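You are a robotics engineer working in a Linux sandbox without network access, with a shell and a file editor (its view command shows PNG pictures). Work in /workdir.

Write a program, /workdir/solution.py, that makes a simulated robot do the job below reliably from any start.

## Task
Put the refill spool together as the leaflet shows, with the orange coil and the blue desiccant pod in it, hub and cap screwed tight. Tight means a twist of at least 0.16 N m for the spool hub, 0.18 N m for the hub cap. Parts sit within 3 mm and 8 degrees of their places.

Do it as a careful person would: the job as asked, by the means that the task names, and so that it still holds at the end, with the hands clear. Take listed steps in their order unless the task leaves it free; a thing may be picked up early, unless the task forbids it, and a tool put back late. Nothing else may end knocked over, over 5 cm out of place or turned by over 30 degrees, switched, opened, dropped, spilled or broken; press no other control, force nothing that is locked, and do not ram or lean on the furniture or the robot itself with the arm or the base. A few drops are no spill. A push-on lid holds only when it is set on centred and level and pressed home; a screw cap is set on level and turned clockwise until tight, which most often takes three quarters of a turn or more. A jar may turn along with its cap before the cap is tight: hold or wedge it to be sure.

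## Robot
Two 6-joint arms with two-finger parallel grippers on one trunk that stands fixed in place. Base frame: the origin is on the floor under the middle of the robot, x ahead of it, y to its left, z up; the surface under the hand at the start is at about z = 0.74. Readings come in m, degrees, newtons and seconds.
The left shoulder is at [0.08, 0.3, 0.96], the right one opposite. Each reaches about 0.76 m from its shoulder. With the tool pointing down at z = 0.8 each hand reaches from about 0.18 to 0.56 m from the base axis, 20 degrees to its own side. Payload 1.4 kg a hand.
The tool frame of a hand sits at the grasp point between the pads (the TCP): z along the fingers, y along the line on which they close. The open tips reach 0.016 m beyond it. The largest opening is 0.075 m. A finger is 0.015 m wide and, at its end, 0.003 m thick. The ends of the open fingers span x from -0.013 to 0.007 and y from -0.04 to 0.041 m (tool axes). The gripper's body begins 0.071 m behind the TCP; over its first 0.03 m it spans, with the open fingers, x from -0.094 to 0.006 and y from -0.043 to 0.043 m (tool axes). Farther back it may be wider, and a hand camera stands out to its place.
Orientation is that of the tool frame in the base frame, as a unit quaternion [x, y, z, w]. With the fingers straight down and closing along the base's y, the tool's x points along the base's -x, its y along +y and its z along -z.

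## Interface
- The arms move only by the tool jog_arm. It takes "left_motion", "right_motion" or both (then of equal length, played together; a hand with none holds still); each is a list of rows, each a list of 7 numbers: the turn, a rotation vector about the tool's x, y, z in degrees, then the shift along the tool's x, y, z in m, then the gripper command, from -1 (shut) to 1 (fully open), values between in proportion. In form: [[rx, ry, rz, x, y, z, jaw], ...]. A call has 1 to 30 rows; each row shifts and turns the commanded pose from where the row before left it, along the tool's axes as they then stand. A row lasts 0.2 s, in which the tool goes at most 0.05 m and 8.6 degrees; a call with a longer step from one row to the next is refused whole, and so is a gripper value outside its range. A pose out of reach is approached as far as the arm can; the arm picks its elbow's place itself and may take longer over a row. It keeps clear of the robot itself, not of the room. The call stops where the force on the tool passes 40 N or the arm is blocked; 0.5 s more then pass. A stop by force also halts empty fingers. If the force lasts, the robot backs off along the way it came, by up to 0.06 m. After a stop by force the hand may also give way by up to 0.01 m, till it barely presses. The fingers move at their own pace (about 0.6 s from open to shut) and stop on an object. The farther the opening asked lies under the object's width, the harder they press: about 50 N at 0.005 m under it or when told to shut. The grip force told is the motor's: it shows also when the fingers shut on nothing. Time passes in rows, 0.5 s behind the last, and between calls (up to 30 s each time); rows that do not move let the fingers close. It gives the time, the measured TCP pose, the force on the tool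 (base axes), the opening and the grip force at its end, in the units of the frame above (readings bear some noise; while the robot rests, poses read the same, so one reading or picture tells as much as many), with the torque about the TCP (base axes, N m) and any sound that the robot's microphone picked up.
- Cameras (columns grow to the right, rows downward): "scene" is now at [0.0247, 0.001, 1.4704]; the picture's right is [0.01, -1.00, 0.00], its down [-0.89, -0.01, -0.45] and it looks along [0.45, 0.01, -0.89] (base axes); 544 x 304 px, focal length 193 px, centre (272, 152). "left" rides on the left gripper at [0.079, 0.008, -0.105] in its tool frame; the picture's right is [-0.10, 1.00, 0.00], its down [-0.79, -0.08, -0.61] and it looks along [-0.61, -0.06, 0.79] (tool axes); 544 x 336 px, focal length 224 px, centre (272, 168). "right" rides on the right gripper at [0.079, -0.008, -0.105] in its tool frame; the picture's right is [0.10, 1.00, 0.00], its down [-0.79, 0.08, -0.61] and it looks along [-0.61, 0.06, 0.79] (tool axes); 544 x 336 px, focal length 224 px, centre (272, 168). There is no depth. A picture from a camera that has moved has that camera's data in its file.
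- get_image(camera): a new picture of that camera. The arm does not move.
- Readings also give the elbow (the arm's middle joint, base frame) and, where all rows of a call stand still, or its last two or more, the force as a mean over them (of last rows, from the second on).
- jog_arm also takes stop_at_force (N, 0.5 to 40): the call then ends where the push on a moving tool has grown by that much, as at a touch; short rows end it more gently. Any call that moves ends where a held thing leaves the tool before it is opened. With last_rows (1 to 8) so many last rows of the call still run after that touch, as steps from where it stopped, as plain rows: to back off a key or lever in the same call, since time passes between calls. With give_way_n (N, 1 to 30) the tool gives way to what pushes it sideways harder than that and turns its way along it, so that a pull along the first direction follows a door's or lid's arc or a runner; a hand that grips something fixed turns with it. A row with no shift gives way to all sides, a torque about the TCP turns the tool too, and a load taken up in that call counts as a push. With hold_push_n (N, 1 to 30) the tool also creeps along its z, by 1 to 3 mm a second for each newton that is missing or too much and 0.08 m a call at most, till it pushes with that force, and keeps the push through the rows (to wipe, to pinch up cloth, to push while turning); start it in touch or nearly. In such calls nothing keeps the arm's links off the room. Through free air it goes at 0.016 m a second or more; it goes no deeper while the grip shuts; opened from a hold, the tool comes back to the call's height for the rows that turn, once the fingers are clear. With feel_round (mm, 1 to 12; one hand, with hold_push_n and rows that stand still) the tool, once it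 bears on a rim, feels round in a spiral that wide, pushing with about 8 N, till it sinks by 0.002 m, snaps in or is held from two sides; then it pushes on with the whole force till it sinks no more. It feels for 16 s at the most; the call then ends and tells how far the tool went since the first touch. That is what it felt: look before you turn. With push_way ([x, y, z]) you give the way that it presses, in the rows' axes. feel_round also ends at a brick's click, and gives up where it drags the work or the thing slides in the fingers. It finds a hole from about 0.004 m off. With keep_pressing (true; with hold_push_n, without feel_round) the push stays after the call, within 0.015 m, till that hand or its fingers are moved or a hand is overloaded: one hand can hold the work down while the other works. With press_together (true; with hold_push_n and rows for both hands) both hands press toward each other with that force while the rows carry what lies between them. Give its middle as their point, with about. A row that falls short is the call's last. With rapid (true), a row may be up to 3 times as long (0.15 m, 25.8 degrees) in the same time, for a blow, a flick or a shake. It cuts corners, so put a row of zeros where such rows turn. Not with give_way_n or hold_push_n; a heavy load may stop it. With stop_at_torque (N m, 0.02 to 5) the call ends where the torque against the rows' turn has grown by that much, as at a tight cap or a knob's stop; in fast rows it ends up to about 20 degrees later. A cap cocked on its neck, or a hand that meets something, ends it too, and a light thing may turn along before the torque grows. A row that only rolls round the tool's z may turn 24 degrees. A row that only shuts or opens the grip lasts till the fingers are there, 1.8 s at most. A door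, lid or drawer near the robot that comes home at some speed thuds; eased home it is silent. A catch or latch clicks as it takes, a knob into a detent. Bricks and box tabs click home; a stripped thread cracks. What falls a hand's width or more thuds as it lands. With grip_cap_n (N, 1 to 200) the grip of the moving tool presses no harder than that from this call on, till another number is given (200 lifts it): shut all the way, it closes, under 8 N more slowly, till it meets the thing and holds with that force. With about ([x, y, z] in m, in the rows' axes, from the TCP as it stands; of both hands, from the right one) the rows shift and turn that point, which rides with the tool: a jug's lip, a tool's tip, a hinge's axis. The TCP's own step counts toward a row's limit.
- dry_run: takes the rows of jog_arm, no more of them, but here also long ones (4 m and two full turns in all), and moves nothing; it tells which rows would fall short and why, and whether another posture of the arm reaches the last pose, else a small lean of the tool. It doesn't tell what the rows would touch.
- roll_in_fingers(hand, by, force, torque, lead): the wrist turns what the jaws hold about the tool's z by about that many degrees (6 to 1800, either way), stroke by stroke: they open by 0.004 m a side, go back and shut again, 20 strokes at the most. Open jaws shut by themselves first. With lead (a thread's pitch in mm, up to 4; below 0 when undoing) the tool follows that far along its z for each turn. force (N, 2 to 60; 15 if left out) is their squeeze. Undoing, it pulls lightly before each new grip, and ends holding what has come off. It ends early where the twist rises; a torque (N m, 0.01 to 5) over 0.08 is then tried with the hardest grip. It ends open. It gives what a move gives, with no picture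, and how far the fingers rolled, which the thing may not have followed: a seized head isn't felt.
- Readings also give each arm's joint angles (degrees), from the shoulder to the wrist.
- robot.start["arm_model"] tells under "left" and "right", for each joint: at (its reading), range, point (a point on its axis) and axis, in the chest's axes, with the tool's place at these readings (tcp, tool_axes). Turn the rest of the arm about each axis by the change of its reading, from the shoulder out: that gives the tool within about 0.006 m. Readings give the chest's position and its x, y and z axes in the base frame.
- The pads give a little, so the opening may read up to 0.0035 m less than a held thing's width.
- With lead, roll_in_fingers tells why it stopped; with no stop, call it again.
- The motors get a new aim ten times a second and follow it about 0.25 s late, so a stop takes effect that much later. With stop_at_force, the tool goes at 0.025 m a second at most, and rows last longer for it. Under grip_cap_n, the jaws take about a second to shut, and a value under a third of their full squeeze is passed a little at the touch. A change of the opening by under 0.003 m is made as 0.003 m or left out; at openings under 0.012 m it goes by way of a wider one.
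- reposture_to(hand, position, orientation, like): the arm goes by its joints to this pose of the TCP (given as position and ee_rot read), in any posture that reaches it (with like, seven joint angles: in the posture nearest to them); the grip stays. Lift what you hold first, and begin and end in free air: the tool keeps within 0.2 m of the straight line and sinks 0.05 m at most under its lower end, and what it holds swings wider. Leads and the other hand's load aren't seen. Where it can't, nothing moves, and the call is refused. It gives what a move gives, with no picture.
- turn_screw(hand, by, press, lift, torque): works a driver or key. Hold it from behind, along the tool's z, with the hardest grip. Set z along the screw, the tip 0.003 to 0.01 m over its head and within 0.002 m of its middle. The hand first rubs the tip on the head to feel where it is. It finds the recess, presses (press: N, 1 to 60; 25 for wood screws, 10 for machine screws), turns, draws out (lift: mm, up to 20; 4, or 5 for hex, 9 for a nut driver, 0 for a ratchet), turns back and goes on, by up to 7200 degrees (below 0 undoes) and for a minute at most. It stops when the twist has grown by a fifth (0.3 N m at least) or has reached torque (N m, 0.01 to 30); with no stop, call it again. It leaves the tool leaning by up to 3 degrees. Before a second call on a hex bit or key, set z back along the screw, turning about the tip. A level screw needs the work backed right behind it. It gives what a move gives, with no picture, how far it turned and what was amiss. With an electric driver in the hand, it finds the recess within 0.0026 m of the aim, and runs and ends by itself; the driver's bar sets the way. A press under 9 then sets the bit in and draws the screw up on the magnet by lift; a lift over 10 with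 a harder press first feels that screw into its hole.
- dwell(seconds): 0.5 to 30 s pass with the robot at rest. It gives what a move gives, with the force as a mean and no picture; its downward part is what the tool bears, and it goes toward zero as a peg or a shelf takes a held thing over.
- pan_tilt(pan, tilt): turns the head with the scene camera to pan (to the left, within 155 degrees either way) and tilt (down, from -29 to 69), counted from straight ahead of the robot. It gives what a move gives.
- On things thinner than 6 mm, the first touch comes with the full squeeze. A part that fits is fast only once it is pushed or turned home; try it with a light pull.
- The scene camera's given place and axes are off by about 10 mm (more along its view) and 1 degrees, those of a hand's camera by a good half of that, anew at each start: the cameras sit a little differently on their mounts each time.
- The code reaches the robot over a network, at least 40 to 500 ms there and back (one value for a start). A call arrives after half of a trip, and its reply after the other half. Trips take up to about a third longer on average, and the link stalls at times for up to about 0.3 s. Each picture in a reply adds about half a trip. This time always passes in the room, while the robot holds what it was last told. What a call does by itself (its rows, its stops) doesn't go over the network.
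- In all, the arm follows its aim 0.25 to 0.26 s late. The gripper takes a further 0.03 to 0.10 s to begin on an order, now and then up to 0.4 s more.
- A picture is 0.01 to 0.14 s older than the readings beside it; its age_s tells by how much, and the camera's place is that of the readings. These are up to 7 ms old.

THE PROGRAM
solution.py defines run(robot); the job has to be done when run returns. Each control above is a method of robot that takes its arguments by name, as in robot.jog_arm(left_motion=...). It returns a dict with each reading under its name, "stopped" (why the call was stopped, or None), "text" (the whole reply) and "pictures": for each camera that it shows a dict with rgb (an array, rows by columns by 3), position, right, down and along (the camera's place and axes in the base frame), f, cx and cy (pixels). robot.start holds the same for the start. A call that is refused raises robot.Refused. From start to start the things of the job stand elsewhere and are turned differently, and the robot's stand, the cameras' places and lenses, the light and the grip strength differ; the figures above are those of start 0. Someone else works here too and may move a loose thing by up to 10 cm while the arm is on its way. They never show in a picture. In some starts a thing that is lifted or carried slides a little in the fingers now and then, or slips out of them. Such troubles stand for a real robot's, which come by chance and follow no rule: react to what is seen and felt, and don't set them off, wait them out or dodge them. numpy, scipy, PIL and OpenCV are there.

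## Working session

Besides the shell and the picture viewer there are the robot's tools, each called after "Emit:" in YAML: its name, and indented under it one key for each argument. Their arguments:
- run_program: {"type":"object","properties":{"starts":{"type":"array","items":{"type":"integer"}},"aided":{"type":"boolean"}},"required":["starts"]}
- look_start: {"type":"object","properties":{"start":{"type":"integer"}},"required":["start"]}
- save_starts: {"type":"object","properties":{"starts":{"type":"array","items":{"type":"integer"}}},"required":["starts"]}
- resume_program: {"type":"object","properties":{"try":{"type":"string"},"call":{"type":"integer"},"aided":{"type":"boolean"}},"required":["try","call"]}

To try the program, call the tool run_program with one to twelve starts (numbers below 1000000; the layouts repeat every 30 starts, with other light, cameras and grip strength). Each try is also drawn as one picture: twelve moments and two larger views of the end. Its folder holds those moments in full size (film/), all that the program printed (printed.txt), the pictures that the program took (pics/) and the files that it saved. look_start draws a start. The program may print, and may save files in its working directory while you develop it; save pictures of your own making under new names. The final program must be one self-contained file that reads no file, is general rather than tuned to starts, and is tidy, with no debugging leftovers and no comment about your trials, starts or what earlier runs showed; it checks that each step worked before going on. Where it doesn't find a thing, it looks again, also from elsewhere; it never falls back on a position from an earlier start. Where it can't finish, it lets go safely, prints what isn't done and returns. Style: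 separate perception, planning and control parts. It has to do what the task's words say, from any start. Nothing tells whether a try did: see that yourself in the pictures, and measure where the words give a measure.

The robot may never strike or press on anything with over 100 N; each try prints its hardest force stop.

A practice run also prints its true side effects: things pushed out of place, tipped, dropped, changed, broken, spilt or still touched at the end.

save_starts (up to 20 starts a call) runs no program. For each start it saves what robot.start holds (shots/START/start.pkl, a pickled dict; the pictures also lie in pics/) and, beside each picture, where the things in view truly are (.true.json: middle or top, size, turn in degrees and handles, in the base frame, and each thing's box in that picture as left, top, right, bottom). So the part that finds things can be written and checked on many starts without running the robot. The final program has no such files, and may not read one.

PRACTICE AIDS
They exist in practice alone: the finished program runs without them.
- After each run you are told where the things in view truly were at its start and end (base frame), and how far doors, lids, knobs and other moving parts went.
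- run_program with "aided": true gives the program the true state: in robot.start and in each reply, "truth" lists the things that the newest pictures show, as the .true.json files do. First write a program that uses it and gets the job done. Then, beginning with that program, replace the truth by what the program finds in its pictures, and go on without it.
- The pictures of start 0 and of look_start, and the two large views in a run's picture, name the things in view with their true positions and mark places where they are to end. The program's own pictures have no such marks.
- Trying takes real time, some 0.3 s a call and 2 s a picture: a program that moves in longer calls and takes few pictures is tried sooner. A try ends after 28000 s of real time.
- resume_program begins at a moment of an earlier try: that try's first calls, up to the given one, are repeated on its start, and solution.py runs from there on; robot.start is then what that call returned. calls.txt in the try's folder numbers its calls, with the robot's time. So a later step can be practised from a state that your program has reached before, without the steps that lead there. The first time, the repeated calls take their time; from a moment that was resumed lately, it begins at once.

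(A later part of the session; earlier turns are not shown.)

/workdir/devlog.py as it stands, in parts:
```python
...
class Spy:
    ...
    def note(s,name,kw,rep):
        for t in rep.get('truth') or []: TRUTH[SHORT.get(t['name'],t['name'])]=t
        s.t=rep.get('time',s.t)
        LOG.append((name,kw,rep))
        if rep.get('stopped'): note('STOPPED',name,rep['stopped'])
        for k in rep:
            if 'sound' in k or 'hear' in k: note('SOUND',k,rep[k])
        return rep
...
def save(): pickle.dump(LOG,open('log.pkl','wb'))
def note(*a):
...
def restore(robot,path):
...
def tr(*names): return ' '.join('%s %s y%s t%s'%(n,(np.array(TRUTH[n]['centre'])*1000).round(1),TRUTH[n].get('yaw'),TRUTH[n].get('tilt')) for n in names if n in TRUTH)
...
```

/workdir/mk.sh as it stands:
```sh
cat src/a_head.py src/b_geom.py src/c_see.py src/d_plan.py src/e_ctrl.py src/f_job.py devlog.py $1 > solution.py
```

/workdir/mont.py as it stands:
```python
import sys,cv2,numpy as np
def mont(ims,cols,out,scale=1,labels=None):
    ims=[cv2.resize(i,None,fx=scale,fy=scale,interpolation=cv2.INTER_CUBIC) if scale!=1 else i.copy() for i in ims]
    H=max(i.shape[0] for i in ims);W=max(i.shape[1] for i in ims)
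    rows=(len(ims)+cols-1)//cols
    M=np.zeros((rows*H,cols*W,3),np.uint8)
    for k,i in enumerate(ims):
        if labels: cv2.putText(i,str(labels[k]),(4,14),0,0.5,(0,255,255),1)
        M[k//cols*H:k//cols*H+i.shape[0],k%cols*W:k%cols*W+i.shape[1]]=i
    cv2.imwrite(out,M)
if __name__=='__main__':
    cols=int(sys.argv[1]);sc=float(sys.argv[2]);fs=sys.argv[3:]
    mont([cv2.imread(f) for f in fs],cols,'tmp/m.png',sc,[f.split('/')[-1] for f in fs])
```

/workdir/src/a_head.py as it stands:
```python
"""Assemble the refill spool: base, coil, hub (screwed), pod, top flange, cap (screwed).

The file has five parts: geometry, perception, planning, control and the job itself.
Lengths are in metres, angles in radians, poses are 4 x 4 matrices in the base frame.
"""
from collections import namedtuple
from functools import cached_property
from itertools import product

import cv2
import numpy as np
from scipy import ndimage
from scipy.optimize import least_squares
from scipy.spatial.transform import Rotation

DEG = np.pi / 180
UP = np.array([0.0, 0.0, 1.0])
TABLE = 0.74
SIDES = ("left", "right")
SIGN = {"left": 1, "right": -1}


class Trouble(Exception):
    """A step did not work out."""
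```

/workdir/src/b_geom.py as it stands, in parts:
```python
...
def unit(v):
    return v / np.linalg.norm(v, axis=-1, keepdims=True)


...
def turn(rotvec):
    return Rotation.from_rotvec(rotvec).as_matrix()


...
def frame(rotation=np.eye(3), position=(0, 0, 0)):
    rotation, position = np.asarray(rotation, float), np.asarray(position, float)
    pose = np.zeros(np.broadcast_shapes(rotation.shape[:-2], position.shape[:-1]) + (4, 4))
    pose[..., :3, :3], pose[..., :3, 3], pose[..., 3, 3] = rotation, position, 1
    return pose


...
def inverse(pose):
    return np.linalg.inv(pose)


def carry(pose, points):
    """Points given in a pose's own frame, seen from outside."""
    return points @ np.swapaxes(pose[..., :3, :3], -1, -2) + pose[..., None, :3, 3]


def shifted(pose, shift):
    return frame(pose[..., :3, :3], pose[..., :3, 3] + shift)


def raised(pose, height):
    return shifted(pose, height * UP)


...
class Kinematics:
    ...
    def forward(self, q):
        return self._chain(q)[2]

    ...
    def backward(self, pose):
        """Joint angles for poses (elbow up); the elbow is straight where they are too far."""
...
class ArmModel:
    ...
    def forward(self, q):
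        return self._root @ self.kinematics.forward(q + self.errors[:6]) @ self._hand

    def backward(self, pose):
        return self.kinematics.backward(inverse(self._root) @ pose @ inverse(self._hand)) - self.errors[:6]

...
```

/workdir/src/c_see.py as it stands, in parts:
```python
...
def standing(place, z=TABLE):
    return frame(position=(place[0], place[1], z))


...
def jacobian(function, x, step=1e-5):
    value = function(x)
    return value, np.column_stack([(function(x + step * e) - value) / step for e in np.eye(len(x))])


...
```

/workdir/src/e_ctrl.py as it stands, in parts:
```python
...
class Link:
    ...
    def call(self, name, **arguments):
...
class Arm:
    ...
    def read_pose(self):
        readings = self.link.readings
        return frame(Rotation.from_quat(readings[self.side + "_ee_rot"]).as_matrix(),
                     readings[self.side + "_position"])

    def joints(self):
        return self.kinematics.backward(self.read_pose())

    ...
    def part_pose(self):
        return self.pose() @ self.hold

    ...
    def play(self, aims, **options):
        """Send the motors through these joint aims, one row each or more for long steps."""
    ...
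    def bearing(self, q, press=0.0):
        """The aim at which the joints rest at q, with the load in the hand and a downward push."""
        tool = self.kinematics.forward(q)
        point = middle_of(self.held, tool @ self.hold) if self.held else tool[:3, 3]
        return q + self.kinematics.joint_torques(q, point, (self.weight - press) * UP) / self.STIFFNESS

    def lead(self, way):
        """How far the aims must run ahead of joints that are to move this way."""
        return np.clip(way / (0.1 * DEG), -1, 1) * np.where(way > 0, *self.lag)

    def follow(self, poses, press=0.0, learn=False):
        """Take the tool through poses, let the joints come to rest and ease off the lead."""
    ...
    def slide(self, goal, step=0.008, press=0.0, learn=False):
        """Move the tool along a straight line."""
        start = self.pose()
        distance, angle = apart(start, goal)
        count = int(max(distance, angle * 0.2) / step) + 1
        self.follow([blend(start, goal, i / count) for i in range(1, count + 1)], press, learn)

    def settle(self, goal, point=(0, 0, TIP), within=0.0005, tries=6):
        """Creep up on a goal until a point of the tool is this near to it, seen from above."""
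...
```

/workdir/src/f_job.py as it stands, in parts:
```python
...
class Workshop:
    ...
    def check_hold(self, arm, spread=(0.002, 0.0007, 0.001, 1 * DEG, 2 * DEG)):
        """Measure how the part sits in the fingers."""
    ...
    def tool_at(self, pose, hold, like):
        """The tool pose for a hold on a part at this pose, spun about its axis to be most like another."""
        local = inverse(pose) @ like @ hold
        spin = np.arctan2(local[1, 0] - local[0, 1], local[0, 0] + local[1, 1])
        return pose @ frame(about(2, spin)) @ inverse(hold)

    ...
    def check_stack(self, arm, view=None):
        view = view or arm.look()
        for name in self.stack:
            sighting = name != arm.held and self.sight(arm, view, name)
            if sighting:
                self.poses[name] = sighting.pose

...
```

```bash
cd /workdir; cat $(ls -d runs/* | tail -1)/out.txt | sed -n '/DUMP place_coil/,$p' | cut -c1-170 | awk '/ run /{printf "%s/%s/%s ",int($4),$5,int($6*10)/10;next}{print}'
```

```text
65 165s DUMP place_coil
67 170s sight hub s0.92 n108 [  1.7 -21.4  20.2 -57.3   1.3] at [322.8 284.5 760.3] err [-12.   1.   0.] tilt 90
69 174s sight hub s0.91 n103 [ 0.4 -0.8 -0.2 -0.4  0.1] at [323.3 283.7 760.1] err [-12.   1.   0.] tilt 90
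69 174s marks [np.float32(0.07681871), np.float32(0.002140975)]
69 174s plan hub left False 7.0648 [ -5.  19.  46. -67.  13.  93.] [  2.  25.  37. -75.   1.  -3.]
71 180s sight hub s0.92 n107 [-0.   0.5 -1.3  0.4 -0. ] at [323.4 284.2 758.7] err [-12.   1.  -1.] tilt 90
73 183s sight hub s0.89 n103 [-0.2  1.1  0.9 -0.6  0. ] at [323.  285.3 759.6] err [-12.   2.  -0.] tilt 90
78 193s grip hub [ 0.15  0.74 -0.12] 0.0398 52.6
80 196s hold hub s0.86 n50 [-0.8 -0.2 -0.5 -0.1 -0.2] at [323.2 286.6 790. ] err [-12.   4.  -2.] tilt 90
82 202s hold hub s0.82 n49 [ 0.  -0.   0.1  0.  -0.6] at [368.6 320.1 790.3] err [-8.  1. -2.] tilt 89
86 210s down hub [-3.37 -0.34 -1.09]
89 216s plan hub left False 2.3666 [   4.   15.   69. -127.   -1.   -3.] [ 31.  52.  17. -34. -32.  36.]
91 220s sight hub s0.85 n100 [-4.8 -1.5  0.7 -0.3 -0.1] at [365.2 318.6 761. ] err [-11.   1.   1.] tilt 90
93 224s sight hub s0.89 n120 [ 0.  -0.5  0.6  0.1 -0.2] at [365.2 318.1 761.5] err [-11.   0.   1.] tilt 90
97 232s grip hub [ 0.47 -0.35 -1.3 ] 0.0396 52.5
99 234s hold hub s0.92 n108 [-0.7  0.6 -0.9  0.2 -0. ] at [367.6 319.1 794.9] err [-9.  1.  1.] tilt 91
101 241s hold hub s0.77 n88 [-0.1  0.1  0.6  0.2  0.1] at [308.1 322.5 795.9] err [-12.   4.  -3.] tilt 2
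103 247s down hub [ 0.97  1.52 -1.7 ]
106 253s plan hub left True 0.2005 [  3.   6.  54. -79.   1.  -4.] [-34.  17.  37. -73.  -0.  -6.]
108 258s sight hub s0.83 n96 [ 3.2 -1.  -3.  -0.  -0. ] at [313.2 319.  764. ] err [-10.   1.  -3.] tilt 0
110 262s sight hub s0.79 n90 [-0.8 -0.2  2.5  0.3  0.1] at [312.5 318.6 766.4] err [-11.   1.  -1.] tilt 0
114 271s grip hub [ 0.92 -0.13 -1.09] 0.0393 52.8
116 273s hold hub s0.95 n77 [-0.1  0.3 -0.4  0.2  1. ] at [312.9 318.7 799.1] err [-10.   1.  -1.] tilt 0
118 277s hold hub s0.69 n55 [-0.6 -0.1  0.7 -0.6 -0.9] at [325.9 128.4 822.1] err [-11.  -2.   0.] tilt 1
118 277s sight base s1.00 n59 [-1.1 -1.4 -0.3  0.  -0. ] at [324.3 126.2 749.4] err [-12.  -2.   1.] tilt 0
118 277s sight coil s0.82 n124 [-1.3 -1.4 -0.1  0.2  0.4] at [324.2 126.1 762.4] err [-12.  -1.   1.] tilt 0
126 293s insert hub [0. 0.] [-0.04  0.02 -0.05] 0.6943 hub [337. 124. 805.] y39.0 t1 base [336. 128. 748.] y176.0 t0
128 296s hold hub s0.74 n60 [-0.2 -0.2  0.1 -0.5  0.1] at [324.9 125.3 814.8] err [-10.   0.  -0.] tilt 1
128 296s sight base s0.95 n56 [ 1.1  1.6 -0.1  0.1 -0. ] at [325.4 127.8 749.3] err [-11.  -0.   1.] tilt 0
128 296s sight coil s0.82 n121 [ 1.   1.6 -0.5  0.1  0.2] at [325.3 127.6 761.9] err [-12.   1.   1.] tilt 0
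135 310s insert hub [0. 0.] [-0.26  0.07 -0.9 ] 0.5477 hub [340. 126. 805.] y39.0 t1 base [336. 128. 748.] y176.0 t0
137 312s hold hub s0.70 n57 [ 0.  -0.1  0.1 -0.3 -0.3] at [326.6 126.7 815.7] err [-10.  -0.   1.] tilt 1
137 312s sight base s1.00 n59 [-0.1 -0.4  0.2  0.  -0. ] at [325.3 127.4 749.5] err [-11.  -1.   2.] tilt 0
137 312s sight coil s0.85 n124 [-0.1 -0.4  0.5  0.1  0. ] at [325.2 127.2 762.4] err [-12.   0.   1.] tilt 0
145 327s insert hub [0. 0.] [ 1.24 -1.34 -0.48] 0.8933 hub [338. 128. 805.] y39.0 t1 base [336. 128. 748.] y176.0 t0
147 330s hold hub s0.65 n53 [ 0.1  0.  -0.   0.1 -0.2] at [326.4 127.6 815.2] err [-11.  -1.   0.] tilt 1
147 330s sight base s1.00 n63 [-0.1 -0.7  0.   0.   0. ] at [325.2 126.7 749.6] err [-11.  -1.   2.] tilt 0
147 330s sight coil s0.82 n119 [-0.1 -0.6  0.1  0.1  0.1] at [325.1 126.5 762.5] err [-12.  -0.   1.] tilt 0
155 346s insert hub [-0.  0.] [-1.29  0.92 -1.47] 0.6543 hub [338. 126. 805.] y39.0 t1 base [336. 128. 748.] y176.0 t0
157 348s hold hub s0.72 n59 [-0.  -0.1 -0.  -0.3  0.2] at [324.9 127.  815.1] err [-11.  -1.   0.] tilt 1
157 348s sight base s1.00 n63 [ 0.1  0.2 -0.1  0.   0. ] at [325.2 126.9 749.5] err [-11.  -1.   1.] tilt 0
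157 348s sight coil s0.81 n118 [ 0.1  0.3 -0.2  0.1  0. ] at [325.2 126.8 762.3] err [-12.  -0.   1.] tilt 0
165 363s insert hub [-0. -0.] [-0.02 -1.59 -1.21] 0.6852 hub [338. 125. 805.] y39.0 t1 base [336. 128. 748.] y176.0 t0
167 366s hold hub s0.72 n59 [ 0.1 -0.  -0.  -0.1  0. ] at [324.1 125.5 815.4] err [-11.  -1.   0.] tilt 1
167 366s sight base s1.00 n61 [-0.5 -0.3 -0.1  0.   0. ] at [324.7 126.6 749.4] err [-11.  -1.   1.] tilt 0
167 366s sight coil s0.84 n122 [-0.5 -0.3 -0.   0.   0. ] at [324.6 126.4 762.3] err [-12.  -1.   1.] tilt 0
175 381s insert hub [ 0. -0.] [ 0.46 -1.07 -0.96] 0.5076 hub [338. 124. 805.] y39.0 t1 base [336. 128. 748.] y176.0 t0
177 383s hold hub s0.73 n60 [-0.   0.1 -0.   0.2  0. ] at [325.4 124.6 815.1] err [-11.  -0.   0.] tilt 1
177 383s sight base s0.98 n56 [ 0.3  0.2  0.1  0.  -0. ] at [325.  126.9 749.5] err [-11.  -1.   2.] tilt 0
177 383s sight coil s0.85 n125 [ 0.4  0.2 -0.   0.  -0. ] at [325.  126.7 762.3] err [-12.  -0.   1.] tilt 0
179 389s insert hub [0. 0.] [ 0.17  0.36 -1.21] 0.6224 hub [341. 124. 805.] y38.0 t1 base [336. 128. 748.] y176.0 t0
181 391s hold hub s0.69 n56 [ 0.  -0.   0.1  0.  -0.3] at [327.8 125.8 814.3] err [-11.  -0.   0.] tilt 1
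181 391s sight base s0.97 n56 [ 0.5  0.6 -0.1 -0.   0. ] at [325.5 127.4 749.4] err [-10.  -1.   1.] tilt 0
181 391s sight coil s0.82 n120 [ 0.5  0.6 -0.1  0.   0. ] at [325.5 127.2 762.1] err [-11.   0.   1.] tilt 0
187 404s insert hub [0. 0.] [-0.04  0.05 -0.47] 0.6913 hub [340. 128. 805.] y39.0 t1 base [336. 128. 748.] y176.0 t0
189 406s hold hub s0.65 n53 [ 0.1  0.1  0.   0.2 -0.3] at [326.6 129.1 813.9] err [-10.   0.  -0.] tilt 1
189 406s sight base s0.98 n64 [ 0.2  0.3 -0.4  0.   0. ] at [325.7 127.7 749. ] err [-10.  -0.   1.] tilt 0
189 406s sight coil s0.80 n115 [ 0.1  0.3 -0.2  0.   0.1] at [325.7 127.6 761.9] err [-11.   1.   1.] tilt 0
197 421s insert hub [-0.  0.] [ 0.25 -0.51  0.27] 1.2207 hub [338. 129. 805.] y39.0 t1 base [336. 128. 748.] y176.0 t0
199 424s hold hub s0.65 n53 [-0.1  0.1 -0.   0.2  0.2] at [326.4 129.3 814.8] err [-11.  -1.  -0.] tilt 1
199 424s sight base s1.00 n65 [ 0.1 -0.4  0.3 -0.   0. ] at [325.7 127.4 749.3] err [-10.  -1.   1.] tilt 0
199 424s sight coil s0.83 n120 [ 0.1 -0.4  0.2 -0.1 -0. ] at [325.8 127.3 762.2] err [-11.   0.   1.] tilt 0
206 437s insert hub [-0.  0.] [ 0.31 -0.11  0.48] 7.4382 hub [337. 126. 798.] y38.0 t0 base [336. 128. 748.] y176.0 t0
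207 440s in hub 12.2914
-29/0.1311/9.9 -54/0.1247/9.6 -80/0.0681/9.2 -95/0.1034/9.2 221 469s sight base s0.97 n71 [-1.3  1.  -0.4 -0.  -0.2] at [324.4 128.4 748.9] err [-12.   0.   1.] tilt 0
221 469s sight coil s0.88 n113 [-1.3  0.4 -1.1 -0.4 -0.9] at [324.2 127.8 761.1] err [-12.  -0.   0.] tilt 0
221 469s sight hub s0.74 n50 [-1.3  1.2  1.4 -0.  -0.1] at [324.3 128.5 778.4] err [-12.   1.  -1.] tilt 0
224 475s grip hub [-0.64 -0.08 -1.42] 0.0393 53.1
70/0.1112/8.6 44/0.0623/8.1 20/0.1296/8.1 -4/0.0865/8 -29/0.1099/8 -54/0.0808/7.7 -80/0.0693/7.5 -96/0.0862/7.3 242 514s sight base s0.99 n73 [-1.1 -0.1  0.3 -0.1 -0.1] at [323.3 128.3 749.3] err [-12.   1.   1.] tilt 0
242 514s sight coil s0.93 n120 [-1.1 -0.   0.2 -0.  -0.5] at [323.  127.8 761.3] err [-12.   1.   0.] tilt 0
242 514s sight hub s0.68 n46 [-1.3 -0.1  0.8 -0.  -0.1] at [323.1 128.3 777.8] err [-12.   1.  -0.] tilt 0
248 525s grip hub [-0.58  1.15 -0.36] 0.0394 52.8
70/0.1193/8.2 45/0.1033/7.9 20/0.1043/7.8 -4/0.0713/7.7 -28/0.0985/7.8 -54/0.1093/7.4 -80/0.1062/7.2 -96/0.0907/7 266 564s sight base s1.00 n74 [-0.8 -0.1  0.2  0.  -0. ] at [322.5 128.2 749.4] err [-11.   0.   1.] tilt 0
266 564s sight coil s0.95 n121 [-0.7 -0.   0.   0.1 -0.2] at [322.2 127.7 761.3] err [-12.  -0.   0.] tilt 0
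266 564s sight hub s0.69 n46 [-0.8  0.1 -0.2 -0.  -0.1] at [322.5 128.4 776.8] err [-12.   0.   1.] tilt 0
272 574s grip hub [ 0.45 -0.58  0.56] 0.0393 52.9
70/0.1372/8.3 45/0.121/8.3 20/0.0905/8 -4/0.1056/7.9 -28/0.1006/7.7 -54/0.1098/7.6 -80/0.1096/7.1 -95/0.0615/7.2 290 613s sight base s0.99 n72 [-1.3  0.4 -0.4  0.  -0. ] at [321.2 128.6 749. ] err [-12.   1.   1.] tilt 0
290 613s sight coil s0.92 n121 [-1.2  0.4 -0.3 -0.  -0.1] at [321.  128.1 761. ] err [-12.   0.  -0.] tilt 0
290 613s sight hub s0.65 n43 [-1.5  0.5 -1.7 -0.  -0.1] at [321.  128.7 775.3] err [-12.   1.   0.] tilt 0
296 623s grip hub [ 0.03 -0.84  0.73] 0.0393 53.1
70/0.0889/7.9 46/0.223/7.6 308 640s tight 0.0801 hub [332. 128. 775.] y50.0 t0 base [332. 128. 748.] y174.0 t0
310 642s tight 0.1875 hub [332. 128. 775.] y47.0 t0 base [332. 128. 748.] y174.0 t0
312 644s tight 0.2099 hub [331. 128. 775.] y43.0 t0 base [331. 128. 748.] y174.0 t0
314 646s tight 0.223 hub [331. 128. 775.] y40.0 t0 base [331. 128. 748.] y174.0 t0
316 648s tight 0.2433 hub [331. 128. 775.] y36.0 t0 base [331. 128. 748.] y173.0 t0
318 650s tight 0.4195 hub [331. 128. 775.] y35.0 t0 base [331. 128. 748.] y173.0 t0
324 659s sight base s0.98 n57 [-0.4 -0.5  0.2 -0.1  0. ] at [320.8 128.2 749.3] err [-10.   0.   1.] tilt 0
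324 659s sight coil s0.88 n147 [-0.6 -0.1  0.6 -0.2 -0.2] at [320.4 128.1 761.5] err [-12.   0.   1.] tilt 0
324 659s sight hub s0.68 n44 [ 0.6  0.3  0.5 -0.  -0. ] at [319.8 128.8 775.9] err [-11.   1.   1.] tilt 0
324 659s DUMP fit_hub
324 659s plan pod right True 0.2511 [ 26.  27.  26. -75.  -0.   4.] [ 59.  48. -16. -55.  -1.   1.]
327 670s sight pod s0.65 n66 [-6.5  1.9  2.  -0.   0. ] at [ 398.  -135.2  767. ] err [-12.   1.   2.] tilt 0
327 670s sight pod none
329 674s sight pod s0.65 n66 [-5.6  2.4  1.   0.   0.2] at [ 399.  -134.7  766. ] err [-11.   1.   1.] tilt 0
329 674s sight pod none
333 684s sight pod s0.61 n62 [-6.2  4.9  1.4 -0.1  0.1] at [ 397.8 -135.1  766.4] err [-12.   1.   1.] tilt 0
333 684s sight pod s0.60 n61 [-6.6  4.8  2.1  0.   0.4] at [ 397.5 -135.2  767.1] err [-12.   1.   2.] tilt 0
333 684s TROUBLE the pod is not to be found
333 684s plan pod right True 0.2518 [ 26.  26.  26. -76.  -0.   5.] [ 59.  48. -16. -55.  -1.   1.]
335 689s sight pod s0.64 n65 [-5.   3.5  2.1 -0.   0.1] at [ 399.  -136.5  767.1] err [-11.  -1.   2.] tilt 0
335 689s sight pod none
337 693s sight pod s0.60 n61 [-5.   5.5  0.8  0.   0.2] at [ 399.1 -134.5  765.8] err [-11.   1.   1.] tilt 0
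337 693s sight pod none
341 704s sight pod s0.59 n60 [-5.6  4.5  1.4  0.   0.1] at [ 398.4 -135.5  766.4] err [-12.   0.   1.] tilt 0
341 704s sight pod s0.59 n60 [-6.   4.4  2.3  0.1  0.3] at [ 398.1 -135.7  767.3] err [-12.   0.   2.] tilt 0
341 704s TROUBLE the pod is not to be found
341 704s plan pod right True 0.2518 [ 26.  26.  26. -76.  -0.   5.] [ 59.  48. -16. -55.  -1.   1.]
343 708s sight pod s0.65 n66 [-5.3  2.7  2.1  0.   0.1] at [ 398.7 -137.3  767.1] err [-11.  -1.   2.] tilt 0
343 708s sight pod none
345 712s sight pod s0.59 n60 [-4.5  4.4  0.9  0.1  0.2] at [ 399.6 -135.6  765.9] err [-10.   0.   1.] tilt 0
345 712s sight pod s0.59 n60 [-4.9  4.3  1.4  0.1  0.4] at [ 399.3 -135.8  766.4] err [-11.   0.   1.] tilt 0
349 723s sight pod s0.62 n63 [-5.7  4.5  1.5  0.1  0.2] at [ 398.3 -135.5  766.5] err [-12.   0.   2.] tilt 0
349 723s sight pod s0.61 n62 [-6.1  4.6  2.1  0.3  0.4] at [ 398.1 -135.6  767.1] err [-12.   0.   2.] tilt 0
349 723s TROUBLE the pod is not to be found
349 723s plan pod right True 0.2518 [ 26.  26.  26. -76.  -0.   5.] [ 59.  48. -16. -55.  -1.   1.]
351 727s sight pod s0.66 n67 [-5.3  3.2  2.  -0.   0.1] at [ 398.7 -136.8  767. ] err [-11.  -1.   2.] tilt 0
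351 727s sight pod none
353 731s sight pod s0.61 n62 [-5.   5.2  1.2  0.   0.2] at [ 399.1 -134.8  766.2] err [-11.   1.   1.] tilt 0
353 731s sight pod none
357 742s sight pod s0.59 n60 [-5.4  5.1  1.1 -0.1  0. ] at [ 398.6 -134.9  766.1] err [-11.   1.   1.] tilt 0
357 742s sight pod s0.59 n60 [-5.7  5.   1.6 -0.1  0.1] at [ 398.4 -135.   766.6] err [-12.   1.   2.] tilt 0
357 742s TROUBLE the pod is not to be found
357 742s Traceback (most recent call last):
  File "solution.py", line 1621, in run
    for step in (w.place_base,w.place_coil,w.fit_hub,w.place_pod,w.place_flange,w.fit_cap): w.attempt(step);dump(w,step.__name__)
                                                                                            ~~~~~~~~~^^^^^^
  File "solution.py", line 1412, in attempt
    return step()
  File "solution.py", line 1541, in place_pod
    arm = self.insert("pod", 0.062, 0.026)
  File "solution.py", line 1453, in insert
    arm, plan = self.fetch(name, self.seat(name)[None], **reach)
                ~~~~~~~~~~^^^^^^^^^^^^^^^^^^^^^^^^^^^^^^^^^^^^^^
  File "solution.py", line 1385, in fetch
    if self.pick(name, plan):
       ~~~~~~~~~^^^^^^^^^^^^
  File "solution.py", line 1339, in pick
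    if not self.locate(arm, name):
           ~~~~~~~~~~~^^^^^^^^^^^
  File "solution.py", line 1285, in locate
    self.find(name)
    ~~~~~~~~~^^^^^^
  File "solution.py", line 1279, in find
    raise Trouble(f"the {name} is not to be found")
<run_path>.Trouble: the pod is not to be found
```

```bash
cd /workdir; cat > exp10.py <<'E'
def run(robot):
    w=restore(robot,'/workdir/runs/016_start1/hover.pkl');arm=w.arms['left'];like=arm.pose();rim=.038;r=.0203
    try:
        for err in [(0,0),(2,0),(0,2),(-2,0),(0,-2),(2,2),(-2,-2),(3,-3),(-3,3)]:
            w.check_stack(arm,w.check_hold(arm))
            pose=w.tool_at(standing(w.poses['coil'][:2,3]+np.array(err)/1000,TABLE+rim),arm.hold,like)@arm.hold
            u=unit(like[:3,0]*[1,1,0]);P=pose[:3,3]+r*u
            def tool(a,dx,dz): return frame(turn(np.cross(UP,u)*a*DEG),P+(dx*u+dz*UP)/1000)@shifted(pose,-P)@inverse(arm.hold)
            def st(t): 
                p=arm.part_pose();note(err,t,((carry(p@inverse(pose),P[None])[0]-P)*1000).round(1),tr('hub','coil') if t=='end' else '')
            arm.slide(tool(10,-4,5),.004);arm.settle(tool(10,-4,4),(inverse(tool(0,0,0))@np.r_[P,1])[:3],.001,2);st('above')
            arm.slide(tool(10,-4,-8),.002);st('dip')
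            arm.slide(tool(10,4,-11),.002);st('slid')
            arm.follow([tool(a,4-.3*(10-a),-11-.3*(10-a)) for a in (9,8,7,6,5,4,3,2,1,0)]);st('up')
            arm.slide(tool(0,0,-14),.002);st('end')
            arm.slide(tool(0,0,10),.004)
    except Exception: note(traceback.format_exc())
    finally: save()
E
sh mk.sh exp10.py; python3 mont.py 2 0.7 runs/022_start1/v327_sight_pod.jpg runs/022_start1/v329_sight_pod.jpg
```

```text
(no output)
```

Emit:
resume_program:
  try: "016_start1"
  call: 116
  aided: true

```text
start 1: the program ran to its end; ended at 474 s after 81 calls; force stops 0; side effects: sp hub is still touched; picture: runs/023_start1/film.png
truly, at the start (base frame, m): spool base middle [0.336, 0.128, 0.748], turned 176.0 degrees; filament coil middle [0.497, 0.165, 0.757], turned -78.0 degrees; desiccant pod middle [0.41, -0.136, 0.765], turned -91.0 degrees; top flange middle [0.436, -0.269, 0.746], turned -23.0 degrees; spool hub middle [0.335, 0.283, 0.76], turned -92.0 degrees; hub cap middle [0.311, -0.12, 0.75], turned 58.0 degrees
truly, at the end (base frame, m): spool base middle [0.336, 0.128, 0.748], turned 176.0 degrees; filament coil middle [0.336, 0.127, 0.761], turned -88.0 degrees; desiccant pod middle [0.41, -0.136, 0.765], turned -91.0 degrees; top flange middle [0.436, -0.269, 0.746], turned -23.0 degrees; spool hub middle [0.328, 0.134, 0.818], turned 38.0 degrees; hub cap middle [0.311, -0.12, 0.75], turned 58.0 degrees; spool leaflet middle [0.688, -0.061, 0.873], turned -93.0 degrees
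```

```bash
cd /workdir; grep -v "sight\|hold" $(ls -d runs/* | tail -1)/out.txt | cut -d' ' -f3- | paste - - - - - | sed 's/\t([-0-9, ]*)//g; s/  */ /g'; grep hold $(ls -d runs/* | tail -1)/out.txt | cut -c1-70
```

```text
(0, 0) above [ 2.6 -2. 2.9] dip [ 4.8 -2.6 -5.3] slid [ 1.2 0.5 -7.9] up [ 0.3 -0. -14.3] end [ 0.5 0. -14.5] hub [336. 128. 791.] y37.0 t1 coil [337. 128. 761.] y-88.0 t0
(2, 0) above [ 3.4 -2.2 3.6] dip [ 3.7 -2.3 -4.8] slid [-0.5 0.6 -7.9] up [ -0.7 0.9 -14.2] end [ -0.7 0.5 -13.9] hub [337. 128. 791.] y37.0 t1 coil [337. 128. 761.] y-88.0 t0
(0, 2) above [ 5.5 -2.2 6.3] dip [ 6.3 -5.2 -5.2] slid [ 1.8 -2.1 -6.5] up [ 1.2 -1.8 -13.3] end [ 1.4 -1.5 -13.5] hub [336. 129. 792.] y37.0 t0 coil [337. 128. 761.] y-88.0 t0
(-2, 0) above [ 4.4 -2.2 5.6] dip [ 3.4 -1. -7. ] slid [ 2.7 -0.3 -4.4] up [ 2.3 0.2 -14. ] end [ 2.1 -0.1 -14. ] hub [335. 129. 792.] y37.0 t1 coil [336. 128. 761.] y-88.0 t0
(0, -2) above [ 3.2 -1.9 5.4] dip [ 5.4 -2.7 -3.6] slid [ 4.2 -1.8 -4.1] up [ 5.7 -1.6 -2.4] end [ 5.6 -2.1 -2.5] hub [340. 126. 805.] y37.0 t3 coil [336. 128. 761.] y-88.0 t0
(2, 2) above [ 2.3 -0.9 4.1] dip [ 3.5 -3.8 -4.8] slid [ 1.5 -1.6 -5.1] up [ -0.6 -0.5 -14.6] end [ -0.7 -0.2 -14.3] hub [336. 129. 791.] y37.0 t1 coil [336. 128. 761.] y-88.0 t0
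(-2, -2) above [ 3.4 -1. 4.3] dip [ 6. -2.2 -4.1] slid [ 3.9 -0.8 -4. ] up [ 1.6 1.1 -14.4] end [ 1.8 1.4 -14.3] hub [335. 128. 791.] y37.0 t2 coil [336. 128. 761.] y-88.0 t0
(3, -3) above [ 3.1 -1. 5.5] dip [ 4.1 -1.2 -3.9] slid [ 1.8 0.3 -5.1] up [ 1.8 -0.9 -2.1] end [ 2.1 -1. -2.2] hub [339. 125. 805.] y37.0 t1 coil [336. 127. 761.] y-88.0 t0
(-3, 3) above [ 3.6 -1.2 5.2] dip [ 8.1 -4.5 -2.7] slid [ 4.3 -1.9 -2.3] up [11.2 -9.9 -5.6] end [11.2 -9.9 -5.8] hub [339. 125. 802.] y38.0 t17 coil [336. 127. 761.] y-88.0 t0
1 276s hold hub s0.66 n55 [ 0.1 -0.2  0.  -0.3 -0.2] at [325.3 128.4 8
10 298s hold hub s0.70 n58 [-0.  -0.   0.  -0.1  0.1] at [323.7 127.1 
19 319s hold hub s0.69 n57 [-0.  -0.   0.1 -0.1 -0.2] at [326.1 127.8 
28 341s hold hub s0.71 n59 [-1.   0.1  0.1  0.3  0.8] at [325.4 129.2 
37 362s hold hub s0.73 n61 [-0.1  0.  -0.2 -0.1  1.1] at [320.5 129.1 
46 385s hold hub s0.73 n61 [-0.1 -0.2  0.4 -0.  -0. ] at [322.8 126.9 
55 407s hold hub s0.65 n54 [ 0.  -0.2  0.1 -0.5  0.1] at [324.8 129.8 
64 429s hold hub s0.71 n59 [ 0.4  0.  -0.1 -0.  -0. ] at [321.3 127.9 
73 451s hold hub s0.72 n59 [-1.  -0.4  0.5  0.   0.4] at [324.7 125.6 
```

View /workdir/tmp/m.png

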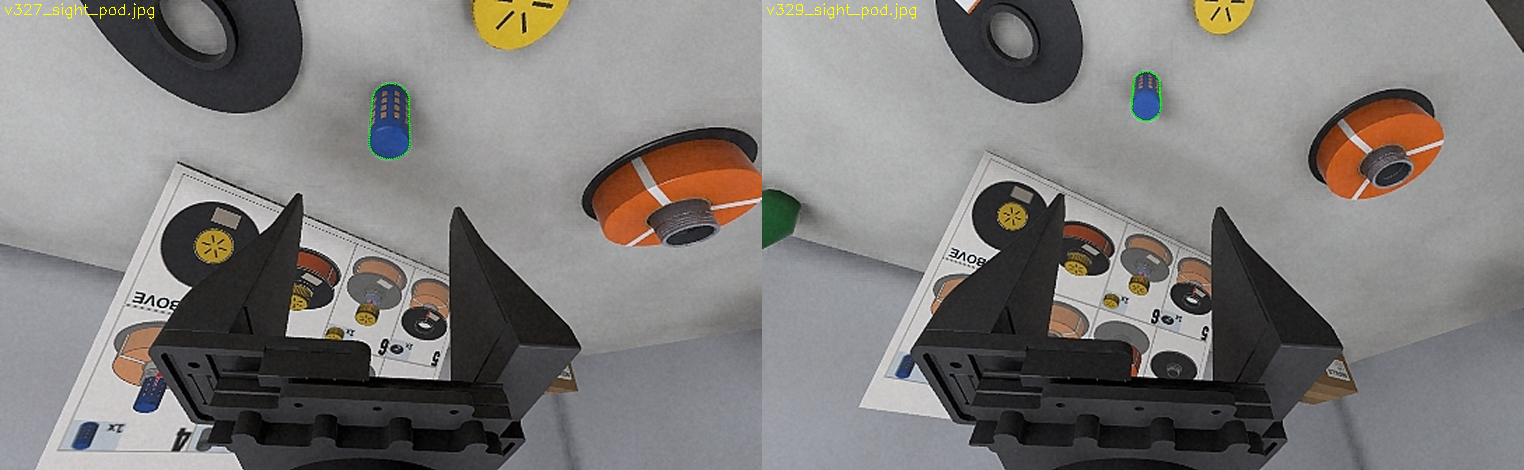

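```bash
cd /workdir; cat > exp10.py <<'E'
def run(robot):
    w=restore(robot,'/workdir/runs/016_start1/hover.pkl');arm=w.arms['left'];like=arm.pose();rim=.038;r=.0203
    try:
        for err in [(0,0),(2,0),(0,2),(-2,0),(0,-2),(2,2),(-2,-2),(3,-3),(-3,3)]:
            w.check_stack(arm,w.check_hold(arm))
            tool=w.tool_at(standing(w.poses['coil'][:2,3]+np.array(err)/1000,TABLE+rim),arm.hold,like);pose=tool@arm.hold
            def st(t): note(err,t,((arm.part_pose()-pose)[:3,3]*1000).round(1),w.link.readings['left_contact_force'],tr('hub','coil') if t=='end' else '')
            arm.slide(raised(tool,.004),.004);arm.settle(raised(tool,.003),arm.hold[:3,3],.001,2);st('above')
            way=list(map(float,-arm.pose()[2,:3]))
            r=w.link.call('jog_arm',left_motion=[[0,0,0,0,0,0,-1]]*2,hold_push_n=8,feel_round=6,push_way=way);st('end')
            note([l for l in r['text'].split('\n') if not l.startswith(('left_','right_','time','chest','head','left j'))])
            r=w.link.call('jog_arm',left_motion=[[0,0,0,*[.002*x for x in way],-1]]*10,stop_at_force=.5);st('stop')
            arm.aim=arm.read_pose()
            arm.slide(raised(tool,.012),.004);st('out')
    except Exception: note(traceback.format_exc())
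    finally: save()
E
sh mk.sh exp10.py
```

```text
(no output)
```

Emit:
resume_program:
  try: "016_start1"
  call: 116
  aided: true

```text
start 1: the program ran to its end; ended at 512 s after 60 calls; force stops 0; side effects: sp hub is still touched; picture: runs/024_start1/film.png
truly, at the start (base frame, m): spool base middle [0.336, 0.128, 0.748], turned 176.0 degrees; filament coil middle [0.497, 0.165, 0.757], turned -78.0 degrees; desiccant pod middle [0.41, -0.136, 0.765], turned -91.0 degrees; top flange middle [0.436, -0.269, 0.746], turned -23.0 degrees; spool hub middle [0.335, 0.283, 0.76], turned -92.0 degrees; hub cap middle [0.311, -0.12, 0.75], turned 58.0 degrees
truly, at the end (base frame, m): spool base middle [0.341, 0.126, 0.748], turned 176.0 degrees; filament coil middle [0.34, 0.126, 0.761], turned -88.0 degrees; desiccant pod middle [0.41, -0.136, 0.765], turned -91.0 degrees; top flange middle [0.436, -0.269, 0.746], turned -23.0 degrees; spool hub middle [0.337, 0.128, 0.817], turned 38.0 degrees; hub cap middle [0.311, -0.12, 0.75], turned 58.0 degrees; spool leaflet middle [0.688, -0.061, 0.873], turned -93.0 degrees
```

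```bash
cd /workdir; grep -v "sight\|hold" $(ls -d runs/* | tail -1)/out.txt | sed 's/  */ /g' | cut -c1-330; grep hold $(ls -d runs/* | tail -1)/out.txt | cut -c1-60
```

```text
2 279s (0, 0) above [ 0.7 -0.5 4.1] [1.4, -1.3, -0.7] 
3 297s (0, 0) end [ 3.9 -2.6 -2.8] [2.2, -1.4, 9.9] hub [337. 125. 805.] y37.0 t5 coil [337. 127. 761.] y-88.0 t0
3 297s ['the left tool went since the first touch: [-0.0016, 0.0006, -0.0021]']
4 299s STOPPED jog_arm stopped in row 3 (left hand): the force on the tool changed by as much as was asked; the commanded pose now lies on the row's line, as far along as the tool got
4 299s (0, 0) stop [ 5.3 -2.8 -2. ] [-0.4, -0.6, 1.8] 
5 301s (0, 0) out [-0.6 -0.4 10. ] [-2.5, 0.7, -0.5] 
9 307s (2, 0) above [-1.5 -1.1 2. ] [1.5, -0.4, -0.1] 
10 325s (2, 0) end [ 3.6 -4.5 -1.4] [-5.5, 5.2, 9.9] hub [342. 124. 805.] y37.0 t1 coil [337. 127. 761.] y-88.0 t0
10 325s ['the left tool went since the first touch: [0.0024, -0.0006, 0.0002]']
11 327s STOPPED jog_arm stopped in row 3 (left hand): the force on the tool changed by as much as was asked; the commanded pose now lies on the row's line, as far along as the tool got
11 327s (2, 0) stop [ 3.8 -5. -0.3] [-1.3, -0.5, 2.3] 
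12 329s (2, 0) out [ 2.1 -2.8 13.2] [-0.6, 1.8, -0.4] 
16 336s (0, 2) above [ 2.1 -2.7 2.7] [1.0, 0.1, -0.3] 
17 354s (0, 2) end [ 4.8 -1.8 -1.4] [-7.0, 2.9, 11.0] hub [341. 126. 805.] y36.0 t3 coil [339. 127. 761.] y-88.0 t0
17 354s ['the left tool went since the first touch: [0.0025, 0.0005, 0.0002]']
18 355s STOPPED jog_arm stopped in row 2 (left hand): the force on the tool changed by as much as was asked; the commanded pose now lies on the row's line, as far along as the tool got
18 355s (0, 2) stop [ 4.9 -3. -0.2] [0.3, -0.5, 1.9] 
19 358s (0, 2) out [ 4.1 -2.2 13. ] [0.7, -0.4, -0.2] 
23 364s (-2, 0) above [1.3 0.6 2.4] [0.1, 0.8, -0.2] 
24 382s (-2, 0) end [ 6.7 -0.9 -2.6] [-7.4, 3.1, 10.3] hub [341. 125. 804.] y36.0 t4 coil [340. 126. 761.] y-88.0 t0
24 382s ['the left tool went since the first touch: [0.0009, 0.0011, -0.0009]']
25 383s STOPPED jog_arm stopped in row 2 (left hand): the force on the tool changed by as much as was asked; the commanded pose now lies on the row's line, as far along as the tool got
25 383s (-2, 0) stop [ 7. -2.1 -1.2] [-1.1, -0.5, 1.9] 
26 385s (-2, 0) out [ 1.2 -0.6 11.4] [-1.1, 0.1, 0.3] 
30 391s (0, -2) above [-0. -0. 1.8] [-0.5, 0.0, 0.9] 
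31 410s (0, -2) end [ 5.3 -2.7 -1.9] [-5.1, 0.6, 10.5] hub [341. 123. 805.] y36.0 t3 coil [340. 126. 761.] y-88.0 t0
31 410s ['the left tool went since the first touch: [-0.0004, 0.0018, -0.0009]']
32 411s STOPPED jog_arm stopped in row 3 (left hand): the force on the tool changed by as much as was asked; the commanded pose now lies on the row's line, as far along as the tool got
32 411s (0, -2) stop [ 6.5 -4.1 -0.7] [-0.1, -0.3, 2.0] 
33 414s (0, -2) out [-1.8 0.6 9.8] [-1.9, 2.1, -1.7] 
37 420s (2, 2) above [ 0. -1.3 3.4] [-0.3, 0.5, -1.3] 
38 438s (2, 2) end [ 5.2 -3.6 -1.9] [-7.2, -0.4, 11.2] hub [345. 124. 805.] y36.0 t4 coil [340. 126. 761.] y-88.0 t0
38 438s ['the left tool went since the first touch: [-0.0003, 0.0012, -0.0013]']
39 439s STOPPED jog_arm stopped in row 3 (left hand): the force on the tool changed by as much as was asked; the commanded pose now lies on the row's line, as far along as the tool got
39 439s (2, 2) stop [ 6.2 -4.9 -0.4] [0.2, 1.0, 3.4] 
40 442s (2, 2) out [-0.9 0.9 9.1] [-1.1, 0.2, -1.1] 
44 448s (-2, -2) above [0.9 1.4 2.5] [-0.5, -0.6, -0.5] 
45 466s (-2, -2) end [ 5.7 -1.2 -2. ] [-5.3, 2.3, 10.9] hub [343. 123. 805.] y37.0 t4 coil [341. 126. 761.] y-88.0 t0
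45 466s ['the left tool went since the first touch: [0.0002, 0.0015, -0.0013]']
46 467s STOPPED jog_arm stopped in row 3 (left hand): the force on the tool changed by as much as was asked; the commanded pose now lies on the row's line, as far along as the tool got
46 467s (-2, -2) stop [ 6.6 -2.2 -0.6] [-0.1, 0.7, 2.4] 
47 470s (-2, -2) out [-1.5 1.3 9.9] [-1.3, 1.4, -1.3] 
51 476s (3, -3) above [ 1.3 -0.4 3.5] [1.6, -1.5, 0.2] 
52 494s (3, -3) end [ 6.2 -3.4 -1.9] [-5.6, 1.9, 11.7] hub [346. 120. 805.] y37.0 t3 coil [341. 126. 761.] y-88.0 t0
52 494s ['the left tool went since the first touch: [-0.0001, 0.0014, -0.001]']
53 495s STOPPED jog_arm stopped in row 3 (left hand): the force on the tool changed by as much as was asked; the commanded pose now lies on the row's line, as far along as the tool got
53 495s (3, -3) stop [ 7.4 -4.6 -0.2] [-0.7, 0.0, 3.9] 
54 498s (3, -3) out [-1.8 0.1 9.4] [-0.5, 1.4, -0.2] 
57 503s (-3, 3) above [0.9 0.4 3.4] [0.2, -0.7, -0.6] 
58 507s STOPPED jog_arm stopped in row 2 (left hand): it sank and bears again, or is held from two sides; the commanded pose is now the measured one
58 507s (-3, 3) end [ 6.1 -4.2 -16. ] [-0.9, -0.1, 1.5] hub [342. 125. 790.] y38.0 t6 coil [340. 126. 761.] y-88.0 t0
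58 507s ['the left tool went since the first touch: [0.0032, -0.0026, -0.0157]', 'stopped in row 2 (left hand): it sank and bears again, or is held from two sides; the commanded pose is now the measured one']
59 508s STOPPED jog_arm stopped in row 3 (left hand): the force on the tool changed by as much as was asked; the commanded pose now lies on the row's line, as far along as the tool got
59 508s (-3, 3) stop [ 6. -4.3 -15.8] [-0.3, 0.1, -0.5] 
60 512s (-3, 3) out [ 1.1 -0.2 11.7] [-1.2, 0.3, 0.7] 
1 276s hold hub s0.66 n55 [ 0.1 -0.2  0.  -0.3 -0.2] at [325
6 301s hold hub s0.77 n63 [-0.7 -1.6  1.4 -1.6  0.7] at [322
13 329s hold hub s0.72 n59 [-0.5 -0.2  0.3 -0.3  0.4] at [32
20 358s hold hub s0.68 n56 [ 0.7  0.   0.1  0.  -0.8] at [32
27 385s hold hub s0.72 n58 [ 0.4 -0.5  0.2 -1.  -0.4] at [32
34 414s hold hub s0.74 n60 [-3.  -0.3  1.  -0.2  1.7] at [32
41 442s hold hub s0.68 n55 [0.1 0.3 0.3 0.6 0.1] at [328.3 1
48 470s hold hub s0.74 n60 [ 0.1 -0.1 -0.1 -0.4  1.1] at [32
55 498s hold hub s0.75 n61 [-2.   0.4  0.4  0.6  1.9] at [32
```

```bash
cd /workdir; cat > exp10.py <<'E'
def feel(arm,poses,press):
    path=np.vstack([arm.joints(),arm.model.backward(np.array(poses))])
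    down=arm.lead(arm.model.backward(raised(poses[0],-.01))-path[1])
    aims=[arm.bearing(q,press)+np.where([0,1,1,0,0,0],down,arm.lead(4*way)) for q,way in zip(path[1:],np.diff(path,axis=0))]
    arm.play(aims+aims[-1:]*2)
def run(robot):
    w=restore(robot,'/workdir/runs/016_start1/hover.pkl');arm=w.arms['left'];like=arm.pose();rim=.038;r=.0203
    try:
      for mode in 'BA':
        for err in [(0,0),(2,0),(0,2),(-2,0),(0,-2),(2,2),(-2,-2),(2,-2),(-2,2)]:
            w.check_stack(arm,w.check_hold(arm))
            pose=w.tool_at(standing(w.poses['coil'][:2,3]+np.array(err)/1000,TABLE+rim),arm.hold,like)@arm.hold
            u=unit(like[:3,1]*[1,1,0]);P=pose[:3,3]+r*u;v=np.cross(UP,u)
            def tool(a,dx,dz): return frame(turn(np.cross(UP,u)*a*DEG),P+(dx*u+dz*UP)/1000)@shifted(pose,-P)@inverse(arm.hold)
            def st(t): 
                p=arm.part_pose();note((mode,err) if t=='above' else '',t,(np.array([u,v,UP])@(carry(p@inverse(pose),P[None])[0]-P)*1000).round(1),tr('hub','coil') if t=='end' else '')
            if mode=='B':
                arm.slide(tool(10,-5,5),.004);arm.settle(tool(10,-5,3),(inverse(tool(0,0,0))@np.r_[P,1])[:3],.001,2);st('above')
                arm.slide(tool(10,-5,-3),.002);st('dip')
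                feel(arm,[tool(10,x,-4) for x in np.linspace(-5,7,12)],2.5);st('slid')
                feel(arm,[tool(a,7-.5*(10-a),-4-.2*(10-a)) for a in np.linspace(10,0,20)],2.5);st('up')
            else:
                arm.slide(tool(0,0,4),.004);arm.settle(tool(0,0,2),arm.hold[:3,3],.001,2);st('above')
                t0=tool(0,0,0);feel(arm,[t0]*2,2);st('dip')
                q=arm.model.backward(t0);down=arm.lead(arm.model.backward(raised(t0,-.01))-q)
                slope=jacobian(lambda x: carry(arm.model.forward(q+np.r_[0,0,0,x,0]),arm.hold[None,:3,3])[0,:2],np.zeros(2))[1]
                for k in range(6):
                    if arm.part_pose()[2,3]<TABLE+rim-.003: break
                    ph=np.linspace(0,2*np.pi,15)[:-1]
                    xy=np.vstack([np.outer(.009*np.sin(ph),[np.cos(a),np.sin(a)]) for a in (k*15*DEG*7,k*15*DEG*7+90*DEG)])
                    arm.play([arm.bearing(q,2)+down*[0,1,1,0,0,0]+np.r_[0,0,0,np.linalg.solve(slope,x),0] for x in xy])
                st('rub%d'%k);st('up')
            if arm.part_pose()[2,3]<TABLE+rim-.003: arm.slide(tool(0,0,-14),.002)
            st('end')
            arm.slide(tool(0,0,10),.004)
    except Exception: note(traceback.format_exc())
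    finally: save()
E
sh mk.sh exp10.py
```

```text
(no output)
```

Emit:
resume_program:
  try: "016_start1"
  call: 116
  aided: true

```text
start 1: the program ran to its end; ended at 866 s after 179 calls; force stops 0; side effects: sp hub is still touched; picture: runs/025_start1/film.png
truly, at the start (base frame, m): spool base middle [0.336, 0.128, 0.748], turned 176.0 degrees; filament coil middle [0.497, 0.165, 0.757], turned -78.0 degrees; desiccant pod middle [0.41, -0.136, 0.765], turned -91.0 degrees; top flange middle [0.436, -0.269, 0.746], turned -23.0 degrees; spool hub middle [0.335, 0.283, 0.76], turned -92.0 degrees; hub cap middle [0.311, -0.12, 0.75], turned 58.0 degrees
truly, at the end (base frame, m): spool base middle [0.329, 0.142, 0.748], turned 176.0 degrees; filament coil middle [0.328, 0.142, 0.761], turned -88.0 degrees; desiccant pod middle [0.41, -0.136, 0.765], turned -91.0 degrees; top flange middle [0.436, -0.269, 0.746], turned -23.0 degrees; spool hub middle [0.322, 0.144, 0.815], turned 36.0 degrees; hub cap middle [0.311, -0.12, 0.75], turned 58.0 degrees; spool leaflet middle [0.688, -0.061, 0.873], turned -93.0 degrees
```

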